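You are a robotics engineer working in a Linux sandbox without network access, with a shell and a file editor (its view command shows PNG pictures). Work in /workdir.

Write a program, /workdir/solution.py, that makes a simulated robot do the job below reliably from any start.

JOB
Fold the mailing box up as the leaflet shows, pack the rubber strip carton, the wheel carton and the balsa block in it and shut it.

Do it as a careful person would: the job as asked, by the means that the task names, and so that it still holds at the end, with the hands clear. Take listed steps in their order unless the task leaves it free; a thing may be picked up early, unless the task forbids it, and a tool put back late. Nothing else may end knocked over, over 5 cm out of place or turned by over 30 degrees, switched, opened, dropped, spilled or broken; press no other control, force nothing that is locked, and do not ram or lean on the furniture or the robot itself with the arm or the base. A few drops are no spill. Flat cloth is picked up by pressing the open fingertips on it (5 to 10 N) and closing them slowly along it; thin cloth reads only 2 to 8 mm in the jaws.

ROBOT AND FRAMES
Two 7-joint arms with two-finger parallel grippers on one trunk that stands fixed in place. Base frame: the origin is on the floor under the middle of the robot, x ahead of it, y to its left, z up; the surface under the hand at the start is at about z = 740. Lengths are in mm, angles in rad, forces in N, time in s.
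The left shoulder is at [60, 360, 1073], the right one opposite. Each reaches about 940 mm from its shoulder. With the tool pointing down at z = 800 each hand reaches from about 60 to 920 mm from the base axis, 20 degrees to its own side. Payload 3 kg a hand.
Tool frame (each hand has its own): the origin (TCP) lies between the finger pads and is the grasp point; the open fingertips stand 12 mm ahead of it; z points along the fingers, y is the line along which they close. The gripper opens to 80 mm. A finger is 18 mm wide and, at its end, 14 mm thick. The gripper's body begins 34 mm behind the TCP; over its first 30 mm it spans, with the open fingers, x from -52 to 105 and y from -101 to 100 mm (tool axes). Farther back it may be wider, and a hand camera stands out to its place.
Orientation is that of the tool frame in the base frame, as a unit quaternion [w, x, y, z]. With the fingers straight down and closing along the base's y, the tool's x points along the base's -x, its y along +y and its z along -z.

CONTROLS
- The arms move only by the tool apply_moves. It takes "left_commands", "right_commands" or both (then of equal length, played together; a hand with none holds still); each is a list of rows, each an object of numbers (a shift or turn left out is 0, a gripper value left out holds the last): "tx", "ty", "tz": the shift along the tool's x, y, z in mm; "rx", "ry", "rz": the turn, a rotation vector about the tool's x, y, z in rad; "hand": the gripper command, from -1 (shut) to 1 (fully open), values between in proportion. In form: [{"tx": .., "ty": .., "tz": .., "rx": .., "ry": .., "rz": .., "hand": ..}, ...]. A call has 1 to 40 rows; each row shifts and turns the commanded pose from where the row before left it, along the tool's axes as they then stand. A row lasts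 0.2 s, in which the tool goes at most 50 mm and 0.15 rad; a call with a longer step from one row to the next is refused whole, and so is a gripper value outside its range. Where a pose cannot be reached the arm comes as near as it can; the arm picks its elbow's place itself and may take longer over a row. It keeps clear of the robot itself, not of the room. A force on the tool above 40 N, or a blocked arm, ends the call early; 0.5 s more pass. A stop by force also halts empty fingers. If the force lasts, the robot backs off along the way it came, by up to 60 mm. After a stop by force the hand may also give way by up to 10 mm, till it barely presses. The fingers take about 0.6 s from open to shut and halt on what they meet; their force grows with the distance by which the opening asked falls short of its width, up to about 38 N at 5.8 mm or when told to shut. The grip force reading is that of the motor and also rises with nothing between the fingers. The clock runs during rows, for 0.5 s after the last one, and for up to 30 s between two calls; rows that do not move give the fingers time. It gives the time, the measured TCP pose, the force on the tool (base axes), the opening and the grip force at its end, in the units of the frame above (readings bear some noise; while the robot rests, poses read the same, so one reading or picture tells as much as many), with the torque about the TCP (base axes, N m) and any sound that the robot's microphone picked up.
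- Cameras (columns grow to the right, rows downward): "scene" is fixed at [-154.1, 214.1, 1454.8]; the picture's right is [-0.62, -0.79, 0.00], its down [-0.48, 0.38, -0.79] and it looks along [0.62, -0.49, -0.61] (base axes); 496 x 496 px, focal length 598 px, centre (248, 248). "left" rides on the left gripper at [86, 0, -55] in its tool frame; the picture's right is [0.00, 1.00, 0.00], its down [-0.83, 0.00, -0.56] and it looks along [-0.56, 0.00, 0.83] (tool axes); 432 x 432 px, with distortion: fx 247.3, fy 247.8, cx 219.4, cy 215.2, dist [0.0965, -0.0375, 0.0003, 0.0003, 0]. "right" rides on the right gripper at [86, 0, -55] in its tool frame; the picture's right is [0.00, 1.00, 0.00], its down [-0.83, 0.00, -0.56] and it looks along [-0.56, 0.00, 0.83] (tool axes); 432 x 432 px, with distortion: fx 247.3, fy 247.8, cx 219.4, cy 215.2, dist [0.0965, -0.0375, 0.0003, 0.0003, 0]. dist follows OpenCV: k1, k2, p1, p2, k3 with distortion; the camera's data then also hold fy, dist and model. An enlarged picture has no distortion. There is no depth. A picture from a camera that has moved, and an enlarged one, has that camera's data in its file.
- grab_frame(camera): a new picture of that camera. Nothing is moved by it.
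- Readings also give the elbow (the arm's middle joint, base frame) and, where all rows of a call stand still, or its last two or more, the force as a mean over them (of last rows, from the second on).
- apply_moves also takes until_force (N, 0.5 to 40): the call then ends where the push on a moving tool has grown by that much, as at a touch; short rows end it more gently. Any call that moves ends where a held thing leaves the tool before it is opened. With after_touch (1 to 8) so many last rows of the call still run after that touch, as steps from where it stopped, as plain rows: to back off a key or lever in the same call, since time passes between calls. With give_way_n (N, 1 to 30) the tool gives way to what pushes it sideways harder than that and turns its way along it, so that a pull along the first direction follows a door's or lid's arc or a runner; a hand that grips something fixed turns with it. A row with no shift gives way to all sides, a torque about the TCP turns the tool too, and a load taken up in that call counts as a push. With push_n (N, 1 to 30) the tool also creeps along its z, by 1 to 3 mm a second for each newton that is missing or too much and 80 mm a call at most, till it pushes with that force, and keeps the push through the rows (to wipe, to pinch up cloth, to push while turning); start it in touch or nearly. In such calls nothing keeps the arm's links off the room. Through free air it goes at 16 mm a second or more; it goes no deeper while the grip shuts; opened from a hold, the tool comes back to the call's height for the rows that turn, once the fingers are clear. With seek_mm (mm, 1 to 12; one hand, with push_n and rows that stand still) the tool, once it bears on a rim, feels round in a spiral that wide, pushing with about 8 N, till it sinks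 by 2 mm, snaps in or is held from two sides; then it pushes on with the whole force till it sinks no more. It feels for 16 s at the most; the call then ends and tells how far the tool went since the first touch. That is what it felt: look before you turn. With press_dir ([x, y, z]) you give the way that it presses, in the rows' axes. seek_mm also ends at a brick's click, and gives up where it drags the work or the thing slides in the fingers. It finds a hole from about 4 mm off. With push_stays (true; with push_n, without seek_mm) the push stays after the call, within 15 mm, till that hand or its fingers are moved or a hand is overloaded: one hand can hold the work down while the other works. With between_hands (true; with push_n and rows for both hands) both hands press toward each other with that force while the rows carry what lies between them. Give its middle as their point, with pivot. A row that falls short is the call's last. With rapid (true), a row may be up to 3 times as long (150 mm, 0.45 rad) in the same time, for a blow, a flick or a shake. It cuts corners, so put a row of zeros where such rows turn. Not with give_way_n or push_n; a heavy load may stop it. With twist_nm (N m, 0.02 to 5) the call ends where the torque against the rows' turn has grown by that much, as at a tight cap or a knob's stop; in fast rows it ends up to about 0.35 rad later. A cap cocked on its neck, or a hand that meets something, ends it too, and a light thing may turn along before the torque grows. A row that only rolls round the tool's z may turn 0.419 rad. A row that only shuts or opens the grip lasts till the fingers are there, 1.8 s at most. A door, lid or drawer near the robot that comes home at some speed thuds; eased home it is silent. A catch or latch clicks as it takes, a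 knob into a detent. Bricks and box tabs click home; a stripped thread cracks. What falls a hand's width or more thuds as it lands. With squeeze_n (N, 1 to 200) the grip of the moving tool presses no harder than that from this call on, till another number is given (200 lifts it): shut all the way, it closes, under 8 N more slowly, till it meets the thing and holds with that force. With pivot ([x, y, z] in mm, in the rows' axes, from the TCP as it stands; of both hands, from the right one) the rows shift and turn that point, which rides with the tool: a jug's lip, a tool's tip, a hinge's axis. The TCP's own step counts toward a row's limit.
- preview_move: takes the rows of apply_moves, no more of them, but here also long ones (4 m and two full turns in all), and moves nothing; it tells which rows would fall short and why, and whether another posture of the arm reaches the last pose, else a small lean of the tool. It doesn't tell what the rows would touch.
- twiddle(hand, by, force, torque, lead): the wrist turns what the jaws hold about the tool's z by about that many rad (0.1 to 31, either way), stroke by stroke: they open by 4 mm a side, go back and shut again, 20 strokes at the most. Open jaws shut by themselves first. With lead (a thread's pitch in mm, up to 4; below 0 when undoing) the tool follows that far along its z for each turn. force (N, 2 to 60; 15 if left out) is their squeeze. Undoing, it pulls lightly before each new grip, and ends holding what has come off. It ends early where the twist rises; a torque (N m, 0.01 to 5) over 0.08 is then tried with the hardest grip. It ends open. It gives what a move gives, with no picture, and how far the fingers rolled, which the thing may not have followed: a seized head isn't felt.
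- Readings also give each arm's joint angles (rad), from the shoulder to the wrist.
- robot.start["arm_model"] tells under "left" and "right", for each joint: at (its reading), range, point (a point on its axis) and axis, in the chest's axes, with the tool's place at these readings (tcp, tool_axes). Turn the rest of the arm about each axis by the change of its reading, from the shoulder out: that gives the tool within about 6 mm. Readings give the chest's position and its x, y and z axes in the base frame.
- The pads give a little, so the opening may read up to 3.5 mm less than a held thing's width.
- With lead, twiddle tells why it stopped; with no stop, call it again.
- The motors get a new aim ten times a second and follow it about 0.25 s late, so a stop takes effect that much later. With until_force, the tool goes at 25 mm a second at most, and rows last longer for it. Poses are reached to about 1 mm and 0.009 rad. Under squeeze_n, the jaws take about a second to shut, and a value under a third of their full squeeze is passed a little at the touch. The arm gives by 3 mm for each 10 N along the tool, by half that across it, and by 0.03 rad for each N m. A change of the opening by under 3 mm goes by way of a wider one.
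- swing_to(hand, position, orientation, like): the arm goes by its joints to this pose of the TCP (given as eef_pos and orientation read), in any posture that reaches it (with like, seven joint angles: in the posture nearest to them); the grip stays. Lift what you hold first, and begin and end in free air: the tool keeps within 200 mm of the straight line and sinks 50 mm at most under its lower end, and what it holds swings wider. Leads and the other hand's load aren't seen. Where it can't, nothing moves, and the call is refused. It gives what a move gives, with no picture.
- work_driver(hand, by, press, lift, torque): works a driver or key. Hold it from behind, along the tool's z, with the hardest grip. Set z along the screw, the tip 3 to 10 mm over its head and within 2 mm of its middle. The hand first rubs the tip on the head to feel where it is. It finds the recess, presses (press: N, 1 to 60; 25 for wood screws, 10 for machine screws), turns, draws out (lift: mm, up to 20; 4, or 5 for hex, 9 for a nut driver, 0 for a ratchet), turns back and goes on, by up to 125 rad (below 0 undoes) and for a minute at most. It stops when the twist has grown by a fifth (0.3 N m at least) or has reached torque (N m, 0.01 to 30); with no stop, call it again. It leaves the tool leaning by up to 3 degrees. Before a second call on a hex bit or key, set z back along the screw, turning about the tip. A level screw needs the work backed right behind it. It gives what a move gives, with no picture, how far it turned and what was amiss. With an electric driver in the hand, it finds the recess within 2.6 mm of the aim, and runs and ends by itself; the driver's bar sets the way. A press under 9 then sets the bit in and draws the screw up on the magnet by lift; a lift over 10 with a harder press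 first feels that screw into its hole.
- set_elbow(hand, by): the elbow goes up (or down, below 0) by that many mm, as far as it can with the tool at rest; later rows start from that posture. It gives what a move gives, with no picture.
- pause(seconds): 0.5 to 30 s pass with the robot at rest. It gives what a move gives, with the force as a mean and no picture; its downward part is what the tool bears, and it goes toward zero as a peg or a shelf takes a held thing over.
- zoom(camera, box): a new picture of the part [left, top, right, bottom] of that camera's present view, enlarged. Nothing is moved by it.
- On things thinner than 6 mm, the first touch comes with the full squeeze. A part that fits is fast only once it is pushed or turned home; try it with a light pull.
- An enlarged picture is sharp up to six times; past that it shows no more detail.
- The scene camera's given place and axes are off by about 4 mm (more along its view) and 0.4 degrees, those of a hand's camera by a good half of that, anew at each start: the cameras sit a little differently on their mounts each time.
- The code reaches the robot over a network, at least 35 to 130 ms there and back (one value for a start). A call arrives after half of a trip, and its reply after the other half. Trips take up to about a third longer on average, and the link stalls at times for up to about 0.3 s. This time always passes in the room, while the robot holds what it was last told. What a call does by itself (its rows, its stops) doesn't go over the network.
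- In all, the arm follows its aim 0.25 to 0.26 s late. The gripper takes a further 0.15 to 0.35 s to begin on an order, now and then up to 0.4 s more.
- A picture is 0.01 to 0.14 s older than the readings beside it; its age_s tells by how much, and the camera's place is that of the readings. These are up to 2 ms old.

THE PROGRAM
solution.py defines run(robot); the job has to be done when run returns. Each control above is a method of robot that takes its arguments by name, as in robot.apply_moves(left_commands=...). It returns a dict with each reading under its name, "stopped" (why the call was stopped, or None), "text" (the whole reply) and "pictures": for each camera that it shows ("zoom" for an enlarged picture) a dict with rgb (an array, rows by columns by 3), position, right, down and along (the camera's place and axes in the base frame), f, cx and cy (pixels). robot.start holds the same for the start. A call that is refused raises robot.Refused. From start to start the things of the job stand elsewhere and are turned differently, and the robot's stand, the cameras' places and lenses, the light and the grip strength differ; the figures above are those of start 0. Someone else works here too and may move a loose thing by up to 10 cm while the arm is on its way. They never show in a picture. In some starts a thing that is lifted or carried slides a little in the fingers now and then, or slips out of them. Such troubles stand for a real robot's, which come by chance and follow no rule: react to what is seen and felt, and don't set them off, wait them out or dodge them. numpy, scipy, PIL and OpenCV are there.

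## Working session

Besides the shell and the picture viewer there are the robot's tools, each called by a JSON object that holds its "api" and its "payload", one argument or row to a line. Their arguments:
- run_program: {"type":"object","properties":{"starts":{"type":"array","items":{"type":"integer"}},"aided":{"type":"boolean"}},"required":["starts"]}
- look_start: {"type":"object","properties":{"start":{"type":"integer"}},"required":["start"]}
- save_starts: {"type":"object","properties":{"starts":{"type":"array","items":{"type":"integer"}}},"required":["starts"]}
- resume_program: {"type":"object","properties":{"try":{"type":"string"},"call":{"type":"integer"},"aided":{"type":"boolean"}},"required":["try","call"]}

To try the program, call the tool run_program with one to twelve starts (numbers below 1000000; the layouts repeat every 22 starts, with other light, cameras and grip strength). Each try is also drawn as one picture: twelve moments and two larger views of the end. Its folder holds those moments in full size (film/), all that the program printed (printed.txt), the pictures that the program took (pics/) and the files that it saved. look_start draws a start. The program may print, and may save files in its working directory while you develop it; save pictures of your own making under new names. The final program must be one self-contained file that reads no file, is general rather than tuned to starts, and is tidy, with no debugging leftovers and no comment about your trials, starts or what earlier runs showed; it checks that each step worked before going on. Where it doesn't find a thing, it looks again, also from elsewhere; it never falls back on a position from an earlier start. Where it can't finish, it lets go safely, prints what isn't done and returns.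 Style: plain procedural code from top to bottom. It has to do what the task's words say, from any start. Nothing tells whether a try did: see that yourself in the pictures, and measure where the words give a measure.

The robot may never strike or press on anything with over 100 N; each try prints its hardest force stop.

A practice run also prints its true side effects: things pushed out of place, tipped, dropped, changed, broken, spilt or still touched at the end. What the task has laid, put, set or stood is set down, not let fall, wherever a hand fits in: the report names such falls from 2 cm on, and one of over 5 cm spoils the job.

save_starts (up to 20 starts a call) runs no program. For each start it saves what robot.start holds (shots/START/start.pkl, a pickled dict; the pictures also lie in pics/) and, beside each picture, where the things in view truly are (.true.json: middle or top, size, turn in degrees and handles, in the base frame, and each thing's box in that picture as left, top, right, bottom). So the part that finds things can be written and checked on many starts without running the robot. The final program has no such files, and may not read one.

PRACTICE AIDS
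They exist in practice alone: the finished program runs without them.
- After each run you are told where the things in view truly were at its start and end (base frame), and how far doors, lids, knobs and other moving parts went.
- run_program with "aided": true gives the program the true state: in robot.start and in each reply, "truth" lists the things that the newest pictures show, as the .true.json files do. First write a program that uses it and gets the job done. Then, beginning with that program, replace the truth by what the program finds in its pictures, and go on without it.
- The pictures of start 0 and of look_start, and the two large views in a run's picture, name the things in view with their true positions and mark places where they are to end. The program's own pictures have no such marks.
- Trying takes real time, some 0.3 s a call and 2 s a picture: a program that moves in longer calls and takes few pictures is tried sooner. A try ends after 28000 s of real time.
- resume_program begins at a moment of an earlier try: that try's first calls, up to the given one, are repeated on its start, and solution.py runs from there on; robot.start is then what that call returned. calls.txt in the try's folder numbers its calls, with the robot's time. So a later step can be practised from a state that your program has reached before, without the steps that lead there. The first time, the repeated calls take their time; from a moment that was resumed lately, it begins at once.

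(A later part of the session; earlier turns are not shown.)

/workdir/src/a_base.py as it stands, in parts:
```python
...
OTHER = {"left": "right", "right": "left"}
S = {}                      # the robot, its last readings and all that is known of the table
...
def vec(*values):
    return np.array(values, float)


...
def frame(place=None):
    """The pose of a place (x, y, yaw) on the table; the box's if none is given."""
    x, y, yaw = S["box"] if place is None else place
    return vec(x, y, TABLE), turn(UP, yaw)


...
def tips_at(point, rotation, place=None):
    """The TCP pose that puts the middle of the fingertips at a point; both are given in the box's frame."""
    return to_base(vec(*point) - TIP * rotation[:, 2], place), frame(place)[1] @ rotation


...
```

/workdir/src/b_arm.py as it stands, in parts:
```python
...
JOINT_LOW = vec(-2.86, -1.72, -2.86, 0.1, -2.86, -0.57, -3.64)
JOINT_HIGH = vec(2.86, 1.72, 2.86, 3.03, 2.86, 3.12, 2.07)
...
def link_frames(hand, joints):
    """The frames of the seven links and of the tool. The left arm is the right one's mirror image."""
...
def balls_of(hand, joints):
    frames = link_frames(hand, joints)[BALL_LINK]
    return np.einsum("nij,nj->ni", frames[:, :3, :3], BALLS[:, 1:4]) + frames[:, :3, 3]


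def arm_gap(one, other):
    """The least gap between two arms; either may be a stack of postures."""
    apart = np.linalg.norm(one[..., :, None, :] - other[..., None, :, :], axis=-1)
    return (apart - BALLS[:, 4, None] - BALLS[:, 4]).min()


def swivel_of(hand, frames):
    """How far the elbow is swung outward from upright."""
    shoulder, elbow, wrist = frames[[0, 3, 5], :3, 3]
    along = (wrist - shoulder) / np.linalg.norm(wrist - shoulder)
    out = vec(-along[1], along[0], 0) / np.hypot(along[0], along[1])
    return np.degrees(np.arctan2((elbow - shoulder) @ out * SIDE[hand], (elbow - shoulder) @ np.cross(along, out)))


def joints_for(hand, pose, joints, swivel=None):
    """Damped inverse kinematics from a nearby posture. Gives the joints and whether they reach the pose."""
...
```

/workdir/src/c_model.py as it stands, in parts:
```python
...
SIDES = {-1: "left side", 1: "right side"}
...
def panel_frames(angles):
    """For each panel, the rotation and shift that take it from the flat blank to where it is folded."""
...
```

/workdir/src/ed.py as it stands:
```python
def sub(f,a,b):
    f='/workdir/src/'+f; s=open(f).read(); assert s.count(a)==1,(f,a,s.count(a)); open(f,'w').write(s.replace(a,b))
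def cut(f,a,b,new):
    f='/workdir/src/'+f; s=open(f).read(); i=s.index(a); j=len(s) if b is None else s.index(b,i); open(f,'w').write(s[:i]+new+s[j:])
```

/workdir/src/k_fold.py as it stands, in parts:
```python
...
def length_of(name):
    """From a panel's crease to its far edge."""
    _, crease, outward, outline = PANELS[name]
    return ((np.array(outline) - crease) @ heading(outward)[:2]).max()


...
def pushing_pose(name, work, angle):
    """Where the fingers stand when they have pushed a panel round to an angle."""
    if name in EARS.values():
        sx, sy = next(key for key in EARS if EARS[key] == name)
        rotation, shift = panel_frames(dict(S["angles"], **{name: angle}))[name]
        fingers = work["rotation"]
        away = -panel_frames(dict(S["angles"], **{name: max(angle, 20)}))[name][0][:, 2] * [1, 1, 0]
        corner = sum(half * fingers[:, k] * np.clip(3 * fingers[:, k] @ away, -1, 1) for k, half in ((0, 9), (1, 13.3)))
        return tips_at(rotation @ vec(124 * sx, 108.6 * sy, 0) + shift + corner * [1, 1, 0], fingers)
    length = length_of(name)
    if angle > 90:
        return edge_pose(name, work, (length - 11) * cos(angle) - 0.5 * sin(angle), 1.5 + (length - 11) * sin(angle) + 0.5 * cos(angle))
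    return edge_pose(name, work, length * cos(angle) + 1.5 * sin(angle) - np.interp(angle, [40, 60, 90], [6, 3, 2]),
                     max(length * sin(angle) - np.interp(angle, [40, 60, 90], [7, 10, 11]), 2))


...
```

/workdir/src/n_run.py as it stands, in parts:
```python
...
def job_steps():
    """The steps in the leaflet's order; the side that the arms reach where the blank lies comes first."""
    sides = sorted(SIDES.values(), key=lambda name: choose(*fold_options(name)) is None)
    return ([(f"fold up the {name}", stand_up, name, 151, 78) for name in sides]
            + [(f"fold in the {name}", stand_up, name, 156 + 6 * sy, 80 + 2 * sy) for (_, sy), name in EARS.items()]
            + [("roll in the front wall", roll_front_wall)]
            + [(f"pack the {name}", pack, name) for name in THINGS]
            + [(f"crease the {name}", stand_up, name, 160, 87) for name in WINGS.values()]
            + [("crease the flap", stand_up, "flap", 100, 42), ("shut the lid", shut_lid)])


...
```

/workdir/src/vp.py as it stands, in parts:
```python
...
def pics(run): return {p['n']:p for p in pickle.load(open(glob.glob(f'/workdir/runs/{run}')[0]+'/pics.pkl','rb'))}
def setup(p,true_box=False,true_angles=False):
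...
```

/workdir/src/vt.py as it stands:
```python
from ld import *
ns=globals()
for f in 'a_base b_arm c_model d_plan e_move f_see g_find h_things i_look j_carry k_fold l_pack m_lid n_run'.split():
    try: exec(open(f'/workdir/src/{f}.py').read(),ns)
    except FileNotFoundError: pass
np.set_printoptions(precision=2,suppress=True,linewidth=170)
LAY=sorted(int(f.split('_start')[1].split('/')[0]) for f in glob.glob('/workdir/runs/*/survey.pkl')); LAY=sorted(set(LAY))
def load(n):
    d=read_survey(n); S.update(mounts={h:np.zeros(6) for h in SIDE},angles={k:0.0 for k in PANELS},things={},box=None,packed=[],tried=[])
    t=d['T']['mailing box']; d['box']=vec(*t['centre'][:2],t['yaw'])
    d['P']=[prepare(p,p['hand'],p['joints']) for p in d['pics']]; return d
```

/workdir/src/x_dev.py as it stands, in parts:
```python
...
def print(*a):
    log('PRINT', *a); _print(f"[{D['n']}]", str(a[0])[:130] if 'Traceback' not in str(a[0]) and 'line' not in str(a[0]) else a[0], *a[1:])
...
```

```bash
cd /workdir/src && python3 - <<'E'
exec(open('ed.py').read())
cut('k_fold.py','        rotation, shift = panel_frames(dict(S["angles"], **{name: angle}))[name]','    length = length_of(name)','''        side = min(S["angles"][SIDES[sx]], 84) - np.interp(angle, [0, 60, 110, 150], [0, 8, 8, 0])
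        rotation, shift = panel_frames({**S["angles"], name: angle, SIDES[sx]: side})[name]     # drawn upward, its corner clears the bottom
        fingers = work["rotation"]
        away = -panel_frames({**S["angles"], name: max(angle, 20)})[name][0][:, 2] * [1, 1, 0]
        corner = sum(half * fingers[:, k] * np.clip(3 * fingers[:, k] @ away, -1, 1) for k, half in ((0, 9), (1, 13.3)))
        return tips_at(rotation @ vec(120 * sx, 113 * sy - 2, 0) + shift + corner * [1, 1, 0], fingers)
''')
sub('n_run.py','stand_up, name, 151, 78','stand_up, name, 146, 72')
E
./lg 067_start41 134 147; echo; ./lg 067_start27 205 260 | cut -c1-160; echo; ./lg 067_start23 531 546 | cut -c1-150; grep -n "^14[56]\|^259\|^544" ../runs/067_start{41,27,23}/calls.txt | cut -c1-300
```

```text
134 fit True (100, 129) moved [-0.4 0.7 0.] [-0.8 0.9] yaw 0.2
134 angle left back ear 94.0 score 0.10 | LS80 RS82 LF87 RF87 LB95 RB-12
134 done fold in the left back ear cpu 2 LS80 RS82 LF87 RF87 LB95 RB-12 [-0.8 0.9] yaw 0.2
134 ===== 6 fold in the right back ear
134 go l90 r-90@0,-60
138 fit True (68, 89) moved [-0.9 -0.2 -0.2] [-0.5 0.1] yaw 0.4
139 r [1 -62 7] F [0 0 1] w 20 | o [0 -1 0] | LS80 RS82 LF87 RF87 LB95 RB-12 | [0 0] yaw 0
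140 r [0 -59 3] F [1 0 4] w 20 | o [0 0 0] | LS81 LF89 | [-2 0] yaw 0
141 r [0 -59 3] F [-2 2 13] w 20 | o [-1 -1 1] | | [0 0] yaw 0
142 r [0 -59 3] F [-2 2 16] w 20 | o [0 0 0] | | [0 0] yaw 0
143 r [0 -59 3] F [-2 1 18] w 20 | o [0 -1 -1] | | [0 0] yaw 0
144 l [133 109 28] F [0 0 0] w 0 | o [-2 2 18] | LF87 | [0 0] yaw 0
145 l [54 72 30] F [1 1 0] w 0 | o [-1 1 17] | RS92 RB118 | [0 0] yaw 0
145 PRINT fold in the right back ear: the left hand did not get through: out of reach
146 l [54 72 30] F [0 0 0] w 0 | o [-1 1 16] | RS91 RB117 | [0 0] yaw 0
146 PRINT fold in the right back ear: the left hand did not get through: out of reach
147 l [54 72 30] F [0 1 0] w 0 | o [-2 2 18] | | [0 0] yaw 0
147 PRINT fold in the right back ear: the left hand did not get through: out of reach

205 l [-96 50 74] F [0 0 0] w 44 | o [-1 0 0] | LS81 RS76 LF54 RF83 LB96 RB94 | [2 1] yaw 0
206 l [-96 50 23] F [-1 0 0] w 44 | o [-1 -1 0] | | [2 1] yaw 0
207 l [-97 51 23] F [1 0 0] w 2 | o [0 0 -1] | LS90 RB93 | [0 1] yaw 1
208 l [-96 50 23] F [-3 0 17] w 2 | o [0 0 1] | | [0 0] yaw 1
209 l [-96 50 23] F [-1 -1 19] w 2 | o [0 -1 0] | | [0 0] yaw 1
210 r [132 -51 34] F [0 0 0] w 0 | o [-1 0 21] | | [0 0] yaw 1
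211 r [108 -51 35] F [0 0 0] w 0 | o [-1 0 19] | RS90 | [0 0] yaw 1
212 r [27 -201 82] F [0 1 0] w 0 | o [0 -1 18] | | [0 0] yaw 0
213 STOP apply_moves stopped in row 3 (right hand): the force on the tool passed its limit at 40 N (the readings are from after the
213 r [23 -202 1] F [0 0 1] w 0 | o [0 0 0] | | [0 0] yaw 1
213 PRINT roll in the front wall: the right hand did not get through: stopped in row 3 (right hand): the force on the tool passed its limit at 40 N (the reading
214 l [-96 49 23] F [0 1 0] w 17 | o [0 0 0] | LS86 | [0 0] yaw 0
215 l [-98 50 129] F [-1 0 0] w 17 | o [0 0 0] | RS83 | [0 0] yaw 0
216 r [26 -200 132] F [1 0 -1] w 0 | o [0 0 0] | | [0 0] yaw 0
216 go l90@0,45 r-
219 fit True (148, 166) moved [-0.5 -1.4 -0.] [0.1 1.2] yaw -0.3
219 go r0@-25 l90@96,50
223 fit True (98, 147) moved [0.8 0.5 -0.] [-0.5 0.5] yaw -0.3
224 l [98 49 72] F [0 0 0] w 44 | o [0 0 0] | | [0 0] yaw 0
225 l [99 50 24] F [-1 -1 0] w 44 | o [0 0 -2] | | [0 0] yaw 0
226 l [98 51 23] F [0 1 0] w 2 | o [0 0 0] | RS90 | [2 0] yaw 0
227 l [98 51 23] F [0 -2 11] w 2 | o [0 0 0] | | [1 1] yaw 0
228 l [98 51 23] F [0 1 16] w 2 | o [-1 0 0] | | [1 1] yaw 0
229 l [98 51 23] F [-2 -1 21] w 2 | o [0 0 0] | | [1 1] yaw 0
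230 r [-132 -50 36] F [0 0 -1] w 0 | o [-3 -1 20] | LS85 | [1 1] yaw 0
231 r [-106 -49 36] F [0 0 0] w 0 | o [-2 -1 20] | LS89 | [1 1] yaw 0
232 r [-23 -205 86] F [0 0 0] w 0 | o [-2 -1 20] | | [1 1] yaw 0
233 r [-24 -201 4] F [-1 0 0] w 0 | o [-3 -1 21] | | [1 1] yaw 0
234 r [-24 -197 3] F [0 0 0] w 0 | o [-2 0 20] | | [1 1] yaw 0
235 r [-24 -190 0] F [0 1 0] w 0 | o [-1 0 20] | | [1 1] yaw 0
236 r [-25 -187 1] F [0 -3 -1] w 0 | o [-2 0 20] | | [1 1] yaw 0
237 r [-25 -185 1] F [-2 -6 1] w 0 | o [-1 1 20] | | [2 2] yaw 0
238 r [-26 -125 77] F [-1 1 0] w 0 | o [0 2 20] | LS79 LF55 FW2 WT6 | [3 4] yaw 0
239 r [-26 -187 16] F [1 0 0] w 0 | o [0 3 19] | | [3 4] yaw 0
240 r [-25 -201 4] F [0 1 -1] w 0 | o [0 2 18] | | [3 4] yaw 0
241 r [-26 -196 3] F [-1 0 0] w 0 | o [0 2 19] | | [3 4] yaw 0
242 r [-25 -191 2] F [0 0 0] w 0 | o [0 2 18] | | [3 4] yaw 0
243 r [-25 -186 1] F [0 0 0] w 0 | o [1 1 19] | | [3 4] yaw 0
244 r [-26 -184 0] F [0 -4 4] w 0 | o [1 2 17] | | [3 4] yaw 0
245 r [-26 -182 0] F [-2 -10 2] w 0 | o [1 2 18] | | [3 4] yaw 0
246 r [-25 -125 77] F [-1 -3 2] w 0 | o [1 3 18] | LS67 LF69 RF87 FW48 WT26 IW12 | [3 4] yaw 0
247 r [-26 -186 16] F [0 0 0] w 0 | o [-1 2 19] | LF55 RF86 FW22 WT10 | [3 4] yaw 0
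248 r [-25 -124 72] F [2 -2 1] w 0 | o [0 2 18] | LF72 RF88 FW55 WT20 IW7 | [2 4] yaw -1
249 r [-26 -123 74] F [0 -2 3] w 44 | o [0 2 19] | LF80 FW70 WT21 IW8 | [2 4] yaw -1
250 r [-25 -79 47] F [-1 0 6] w 44 | o [0 2 20] | LS89 LF89 RF90 FW88 WT92 IW9 | [3 4] yaw 0
251 r [-25 -77 42] F [-1 0 8] w 44 | o [0 2 18] | LS90 LF90 FW90 WT98 IW10 | [3 4] yaw 0
252 r [-26 -73 8] F [0 3 4] w 44 | o [1 2 19] | IW58 | [3 4] yaw 0
253 r [-25 -76 10] F [-1 -3 10] w 9 | o [2 0 19] | RS91 WT71 IW109 | [4 1] yaw 1
254 r [-23 -76 9] F [3 1 4] w 9 | o [0 -2 19] | RS90 WT72 IW108 | [4 1] yaw 1
255 r [-23 -75 9] F [2 -4 8] w 9 | o [1 0 18] | | [4 1] yaw 0
256 r [-23 -75 9] F [5 -4 12] w 9 | o [1 -1 19] | WT76 IW105 | [4 1] yaw 0
257 SOUND heard: click, click
257 r [-23 -75 8] F [3 -4 16] w 9 | o [1 -1 18] | WT80 IW100 | [4 1] yaw 0
258 r [-23 -76 8] F [0 0 -1] w 26 | o [1 -1 19] | FW89 IW99 | [4 1] yaw 0
259 r [-38 -70 81] F [0 -1 1] w 26 | o [0 -1 18] | | [4 1] yaw 0
259 PRINT roll in the front wall: the right hand did not get through: out of reach
260 r [-38 -70 81] F [-1 -1 0] w 26 | o [0 -1 18] | | [4 1] yaw 0
260 PRINT roll in the front wall: the right hand did not get through: out of reach

531 fit True (61, 62) moved [-1.6 -7.2 -4.7] [1.1 -0.7] yaw -0.4
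531 PRINT shut the lid: the lid does not stay shut
531 go r90@0,0 l-
534 fit True (61, 62) moved [1.7 1.8 0.2] [-1.2 -1.7] yaw -0.5
534 go l-90@-125 r-90@-25
538 fit True (47, 62) moved [0. -1.6 -0.1] [-0.5 -0.2] yaw -0.4
539 r [-25 -100 33] F [-1 0 0] w 80 | o [0 0 0] | LS90 RS90 LF90 RF90 LB89 RB89 FW89 WT81 IW98 BW50 LID50 LW88 RW94 FL48 | [0 0] yaw 0
540 r [-25 -87 33] F [-1 0 0] w 80 | o [0 0 0] | | [0 1] yaw 0
541 l [-125 314 22] F [0 0 0] w 80 | o [0 0 0] | BW49 | [0 1] yaw 0
542 l [-125 283 26] F [0 0 0] w 80 | o [1 0 0] | | [0 1] yaw 0
543 l [-125 164 149] F [0 0 0] w 80 | o [0 -1 1] | | [0 1] yaw 0
544 l [-125 305 88] F [1 0 0] w 80 | o [0 1 0] | | [0 1] yaw 0
544 PRINT shut the lid: the left hand did not get through: out of reach
545 l [-124 304 88] F [0 1 0] w 80 | o [0 1 0] | | [0 1] yaw 0
545 PRINT shut the lid: the left hand did not get through: out of reach
546 l [-124 304 88] F [0 0 0] w 80 | o [0 -1 -1] | | [0 1] yaw 0
546 PRINT shut the lid: the left hand did not get through: out of reach
../runs/067_start41/calls.txt:145:145 312.7 s apply_moves
../runs/067_start41/calls.txt:146:146 313.5 s apply_moves
../runs/067_start27/calls.txt:145:145 290.0 s grab_frame
../runs/067_start27/calls.txt:146:146 290.1 s grab_frame
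../runs/067_start27/calls.txt:259:259 520.5 s apply_moves
../runs/067_start23/calls.txt:145:145 282.7 s swing_to
../runs/067_start23/calls.txt:146:146 282.8 s grab_frame
../runs/067_start23/calls.txt:259:259 519.1 s apply_moves
../runs/067_start23/calls.txt:544:544 1046.4 s apply_moves
```

```bash
cd /workdir/src && cat why.py; cat > /tmp/t3.py <<'E'
import sys; sys.argv=['x']
exec(open('/workdir/src/vp.py').read())
for run,n,hand,pts in (('067_start41',138,'left',[(133,109,130),(133,109,28),(54,72,30),(70,55,30),(54,72,60)]),('067_start27',223,'right',[(-25,-190,2),(-25,-76,8),(-38,-70,81),(-25,-76,130)]),('067_start23',538,'left',[(-125,314,22),(-125,164,149),(-125,305,88),(-125,305,120)])):
    p=pics(run)[n]; setup(p); j=p['joints'][hand]; R=link_frames(hand,j)[7][:3,:3]; Rb=frame()[1].T@R
    o=balls_of(OTHER[hand],p['joints'][OTHER[hand]]); print(run,S['box'],j,swivel_of(hand,link_frames(hand,j)), 'other',p['joints'][OTHER[hand]])
    for q in pts:
        j,ok=joints_for(hand,tips_at(q,Rb),j); b=balls_of(hand,j)
        print('  ',q,ok,j,'gap',arm_gap(b,o).round(),'tcp',b[-1].round(),'margin',min((j-JOINT_LOW).min(),(JOINT_HIGH-j).min()).round(2))
E
python3 /tmp/t3.py
```

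```text
import sys,time; sys.path.insert(0,'/workdir/src')
exec(open('/workdir/src/vt.py').read())
def bare():
    S.update(mounts={h:np.zeros(6) for h in SIDE},angles={k:0.0 for k in PANELS},things={},box=vec(480,-100,0),packed=[],folded={},clutter=[],table=np.full(MAP_SHAPE,99.))
def name(o): return str(round(np.degrees(np.arctan2(*o['rotation'][1::-1,0]))))+(f"@{o['at']}" if 'at' in o else '')+(f"@{o['point'][0]:.0f},{o['point'][1]:.0f}" if 'point' in o else '')
def why(works,holds):
    for h in SIDE:
        W=[(o,postures(h,o)) for o in works]; H=[(o,postures(OTHER[h],o)) for o in holds]
        print(' worker',h,[(name(o),round(max([w[0] for w in p],default=-99))) for o,p in W]); print('   holder',[(name(o),round(max([w[0] for w in p],default=-99))) for o,p in H])
        for o,p in W:
            if p: print('     ',name(o),[round(max([arm_gap(a[2][:,None],b[2]) for a in p for b in q],default=-99)) for _,q in H])
067_start41 [599.03  85.65  80.83] [-1.14  0.58  1.35  2.44 -0.87  0.77  0.72] 32.40264484361301 other [-0.02  1.15  1.06  1.28 -0.99  1.26 -1.93]
   (133, 109, 130) True [-1.14  0.58  1.35  2.44 -0.87  0.77  0.72] gap 97.0 tcp [513. 234. 882.] margin 0.59
   (133, 109, 28) True [-0.8   0.71  0.93  2.37 -1.13  0.62  0.89] gap 107.0 tcp [513. 234. 780.] margin 0.66
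   (54, 72, 30) True [-0.59  0.81  0.93  2.21 -1.1   0.71  0.98] gap 32.0 tcp [537. 150. 782.] margin 0.82
   (70, 55, 30) True [-0.61  0.83  0.92  2.17 -1.08  0.73  0.92] gap 40.0 tcp [556. 164. 782.] margin 0.86
   (54, 72, 60) True [-0.65  0.75  1.01  2.24 -1.03  0.74  0.94] gap 20.0 tcp [537. 150. 812.] margin 0.79
067_start27 [517.53 186.85 -16.69] [-0.44  0.64  1.2   2.26 -0.85  0.83 -1.5 ] 33.647648241120095 other [-0.79  0.72  1.03  2.05 -0.5   0.78 -1.35]
   (-25, -190, 2) True [-0.15  0.86  0.84  2.15 -1.12  0.68 -1.34] gap 160.0 tcp [439.  12. 754.] margin 0.86
   (-25, -76, 8) True [ 0.09  1.03  0.85  1.77 -1.03  0.86 -1.4 ] gap 61.0 tcp [472. 121. 760.] margin 0.69
   (-38, -70, 81) True [ 0.04  0.91  0.96  1.82 -0.94  0.94 -1.42] gap 28.0 tcp [461. 131. 833.] margin 0.81
   (-25, -76, 130) True [-0.03  0.84  1.03  1.83 -0.87  1.   -1.47] gap 25.0 tcp [472. 121. 882.] margin 0.88
067_start23 [611.4  -27.    23.54] [-1.45  0.97  1.67  2.78 -1.24  1.04 -3.02] 55.21820387182838 other [-0.62  0.83  0.91  1.87  0.07  0.88 -1.87]
   (-125, 314, 22) True [-1.13  0.93  1.2   2.7  -1.59  0.84 -2.85] gap 331.0 tcp [371. 211. 774.] margin 0.33
   (-125, 164, 149) True [-0.86  0.93  1.52  2.4  -1.14  1.08 -2.88] gap 194.0 tcp [431.  73. 901.] margin 0.63
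   (-125, 305, 88) True [-1.3   0.93  1.48  2.75 -1.36  0.95 -2.95] gap 321.0 tcp [375. 203. 840.] margin 0.28
   (-125, 305, 120) True [-1.39  0.93  1.62  2.77 -1.26  1.   -3.  ] gap 325.0 tcp [375. 203. 872.] margin 0.26
```

```bash
cd /workdir; ls; ls src; wc -l src/*.py; ls runs | tail -30
```

```text
dev
pics
runs
shots
solution.py
src
start0
a_base.py
b_arm.py
c_model.py
d_plan.py
dry.py
dry.sh
e_move.py
ed.py
f_see.py
fake.py
g_find.py
h_things.py
i_look.py
j_carry.py
k_fold.py
l_pack.py
ld.py
lg
m_lid.py
mk
mkd
n_run.py
tsurv.py
tthing.py
vmap.py
vp.py
vt.py
why.py
x_dev.py
x_survey.py
   84 src/a_base.py
   95 src/b_arm.py
   57 src/c_model.py
  147 src/d_plan.py
   27 src/dry.py
  137 src/e_move.py
    4 src/ed.py
   95 src/f_see.py
   22 src/fake.py
  154 src/g_find.py
   89 src/h_things.py
   87 src/i_look.py
  115 src/j_carry.py
  222 src/k_fold.py
  128 src/l_pack.py
    7 src/ld.py
   85 src/m_lid.py
   49 src/n_run.py
   12 src/tsurv.py
   14 src/tthing.py
   18 src/vmap.py
   29 src/vp.py
   11 src/vt.py
   11 src/why.py
   84 src/x_dev.py
   26 src/x_survey.py
 1809 total
058_start13
058_start14
058_start15
058_start16
058_start17
058_start18
058_start19
058_start2
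058_start20
058_start21
059_start18
060_start18
061_start18
062_start18
063_start18
064_start18
065_start18
066_start18
067_start23
067_start25
067_start26
067_start27
067_start28
067_start29
067_start30
067_start32
067_start36
067_start39
067_start40
067_start41
```

```bash
cd /workdir/src; cat a_base.py b_arm.py
```

```text
"""Fold the mailing box, pack the two cartons and the balsa block in it and shut it.

Lengths are in mm and angles in degrees unless said otherwise. A pose is (position, rotation matrix).
The box's frame stands on the table under the middle of the bottom panel, with y toward the lid.
A step that goes wrong raises RuntimeError; the hands then back off, look again and repeat it.
"""
import heapq

import cv2
import numpy as np
from scipy.optimize import least_squares
from scipy.spatial.transform import Rotation

TABLE = 740.0
TIP = 12.3                  # from the TCP to the fingertips
CARD = 3.0
HOVER = 130.0               # fingertip height between steps
UP = np.array([0.0, 0.0, 1.0])
SIDE = {"left": 1, "right": -1}
OTHER = {"left": "right", "right": "left"}

S = {}                      # the robot, its last readings and all that is known of the table


# ---------------------------------------------------------------- geometry

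def vec(*values):
    return np.array(values, float)


def sin(degrees):
    return np.sin(np.radians(degrees))


def cos(degrees):
    return np.cos(np.radians(degrees))


def heading(azimuth):
    return vec(cos(azimuth), sin(azimuth), 0)


def turn(axis, degrees):
    return Rotation.from_rotvec(np.radians(degrees) * np.asarray(axis, float)).as_matrix()


def tool(camera, lean=0, toward=0):
    """Fingers down, the camera on the side of one azimuth, the wrist leaning toward another."""
    return turn(heading(toward + 90), lean) @ turn(UP, camera - 180) @ np.diag([-1.0, 1, -1])


def frame(place=None):
    """The pose of a place (x, y, yaw) on the table; the box's if none is given."""
    x, y, yaw = S["box"] if place is None else place
    return vec(x, y, TABLE), turn(UP, yaw)


def to_base(points, place=None):
    origin, axes = frame(place)
    return np.asarray(points, float) @ axes.T + origin


def to_box(points, place=None):
    origin, axes = frame(place)
    return (np.asarray(points, float) - origin) @ axes


def tips_at(point, rotation, place=None):
    """The TCP pose that puts the middle of the fingertips at a point; both are given in the box's frame."""
    return to_base(vec(*point) - TIP * rotation[:, 2], place), frame(place)[1] @ rotation


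def raised(pose, by):
    return pose[0] + by * UP, pose[1]


def half_width(rotation, direction):
    """How far the shut fingertips reach from their middle in a direction."""
    return 9 * abs(rotation[:, 0] @ direction) + 13.3 * abs(rotation[:, 1] @ direction)


def rotation_vector(matrix):
    return Rotation.from_matrix(matrix).as_rotvec()


# ---------------------------------------------------------------- the arms' shape

LINKS = [(0, 0, 0), (0, 0, -1), (0, 316, 1), (82.5, 0, 1), (-82.5, 384, -1), (0, 0, 1), (88, 0, 1)]
JOINT_SIGN = vec(1, 1, 1, -1, 1, -1, 1)
JOINT_LOW = vec(-2.86, -1.72, -2.86, 0.1, -2.86, -0.57, -3.64)
JOINT_HIGH = vec(2.86, 1.72, 2.86, 3.03, 2.86, 3.12, 2.07)
JOINT_SEED = vec(-1.33, 0.47, 1.51, 2.56, -0.77, 0.7, -0.77)
# Balls that fill an arm: link, centre in that link's frame, radius. The last two are the fingers.
BALLS = np.array(
    [(2, 0, 0, -60, 58), (2, 0, 0, -110, 60), (2, 82, 60, 0, 56), (2, 82, 20, 0, 56),
     (3, 0, 0, 20, 56), (3, 0, 0, 60, 56), (3, -82, 100, 0, 58), (3, -82, 60, 0, 56),
     (4, 0, 30, 0, 52), (4, 0, 80, 0, 50), (4, 0, 0, -220, 56), (4, 0, 45, -180, 45),
     (4, 0, 75, -135, 34), (4, 0, 85, -90, 33), (4, 0, 90, -50, 34), (4, 0, -10, 0, 52),
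     (5, 88, 36, 0, 46), (5, 88, 0, 0, 46), (5, 88, -20, 0, 45), (5, 44, 0, 0, 48), (6, 0, 0, 75, 46)]
    + [(7, 0, y, z, 25) for y in (-81, -49, -16, 16, 49, 81) for z in (-59, -80)]
    + [(7, -38, 0, -60, 19), (7, -38, 0, -76, 19), (7, 86, 0, -58, 22), (7, 60, 0, -72, 14), (7, 38, 0, -85, 14),
       (7, 0, 0, -22, 22), (7, 0, 0, 0, 16)], float)
BALL_LINK = BALLS[:, 0].astype(int)


def link_frames(hand, joints):
    """The frames of the seven links and of the tool. The left arm is the right one's mirror image."""
    at = np.eye(4)
    at[:3, 3] = 60, -360, 1073
    frames = []
    for (a, d, twist), angle in zip(LINKS, joints * JOINT_SIGN + [0, 0, 0, 0, 0, np.pi, 0]):
        flat, c, s = 1.0 - abs(twist), np.cos(angle), np.sin(angle)
        at = at @ np.array([[c, -s, 0, a], [s * flat, c * flat, -twist, -d * twist],
                            [s * twist, c * twist, flat, d * flat], [0, 0, 0, 1]])
        frames.append(at)
    frames = np.array(frames + [at @ np.array([[-1, 0, 0, 0], [0, -1, 0, 0], [0, 0, 1, 207.0], [0, 0, 0, 1]])])
    if hand == "left":
        frames[:, 1, :] *= -1
        frames[7, :3, 1] *= -1
    return frames


def balls_of(hand, joints):
    frames = link_frames(hand, joints)[BALL_LINK]
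    return np.einsum("nij,nj->ni", frames[:, :3, :3], BALLS[:, 1:4]) + frames[:, :3, 3]


def arm_gap(one, other):
    """The least gap between two arms; either may be a stack of postures."""
    apart = np.linalg.norm(one[..., :, None, :] - other[..., None, :, :], axis=-1)
    return (apart - BALLS[:, 4, None] - BALLS[:, 4]).min()


def swivel_of(hand, frames):
    """How far the elbow is swung outward from upright."""
    shoulder, elbow, wrist = frames[[0, 3, 5], :3, 3]
    along = (wrist - shoulder) / np.linalg.norm(wrist - shoulder)
    out = vec(-along[1], along[0], 0) / np.hypot(along[0], along[1])
    return np.degrees(np.arctan2((elbow - shoulder) @ out * SIDE[hand], (elbow - shoulder) @ np.cross(along, out)))


def joints_for(hand, pose, joints, swivel=None):
    """Damped inverse kinematics from a nearby posture. Gives the joints and whether they reach the pose."""
    for _ in range(60):
        frames = link_frames(hand, joints)
        shift, spin = (pose[0] - frames[7, :3, 3]) / 1000, rotation_vector(pose[1] @ frames[7, :3, :3].T)
        far, askew = np.linalg.norm(shift), np.linalg.norm(spin)
        swing = 0 if swivel is None else np.radians(swivel - swivel_of(hand, frames))
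        if far < 0.0004 and askew < 0.002 and abs(swing) < 0.02:
            break
        axes = frames[:7, :3, 2] * JOINT_SIGN[:, None] * -SIDE[hand]
        jacobian = np.r_[np.cross(axes, frames[7, :3, 3] - frames[:7, :3, 3]).T / 1000, axes.T]
        inverse = jacobian.T @ np.linalg.inv(jacobian @ jacobian.T + 1e-4 * np.eye(6))
        change = inverse @ np.r_[shift, spin] / max(1, far / 0.05, askew / 0.2)
        if swivel is not None:
            along, upper = frames[5, :3, 3] - frames[0, :3, 3], frames[3, :3, 3] - frames[0, :3, 3]
            way = np.cross(along / np.linalg.norm(along), upper) * -SIDE[hand]
            slope = np.r_[np.cross(axes[:3], upper) @ way / (way @ way), 0, 0, 0, 0]
            free = slope - inverse @ jacobian @ slope
            change += free * np.clip(swing, -0.15, 0.15) / max(slope @ free, 0.02)
        joints = np.clip(joints + change, JOINT_LOW, JOINT_HIGH)
    return joints, far < 0.002 and askew < 0.01


def posture_for(hand, pose, swivel):
    """Joints for a pose with the elbow up, found without a nearby posture."""
    joints = JOINT_SEED.copy()
    frames = link_frames(hand, joints)
    wanted, has = pose[0] - frames[0, :3, 3], frames[7, :3, 3] - frames[0, :3, 3]
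    joints[0] -= SIDE[hand] * (np.arctan2(wanted[1], wanted[0]) - np.arctan2(has[1], has[0]))
    x = link_frames(hand, joints)[7, :3, :3].T @ pose[1][:, 0]
    middle = (JOINT_LOW[6] + JOINT_HIGH[6]) / 2
    joints[6] = (joints[6] - SIDE[hand] * np.arctan2(x[1], x[0]) - middle + np.pi) % (2 * np.pi) - np.pi + middle
    joints, reached = joints_for(hand, pose, np.clip(joints, JOINT_LOW, JOINT_HIGH), swivel)
    if not reached and abs(joints[6] - middle) > JOINT_HIGH[6] - middle - 0.02:
        joints[6] = 2 * middle - joints[6]
        joints, reached = joints_for(hand, pose, joints, swivel)
    return joints, reached
```

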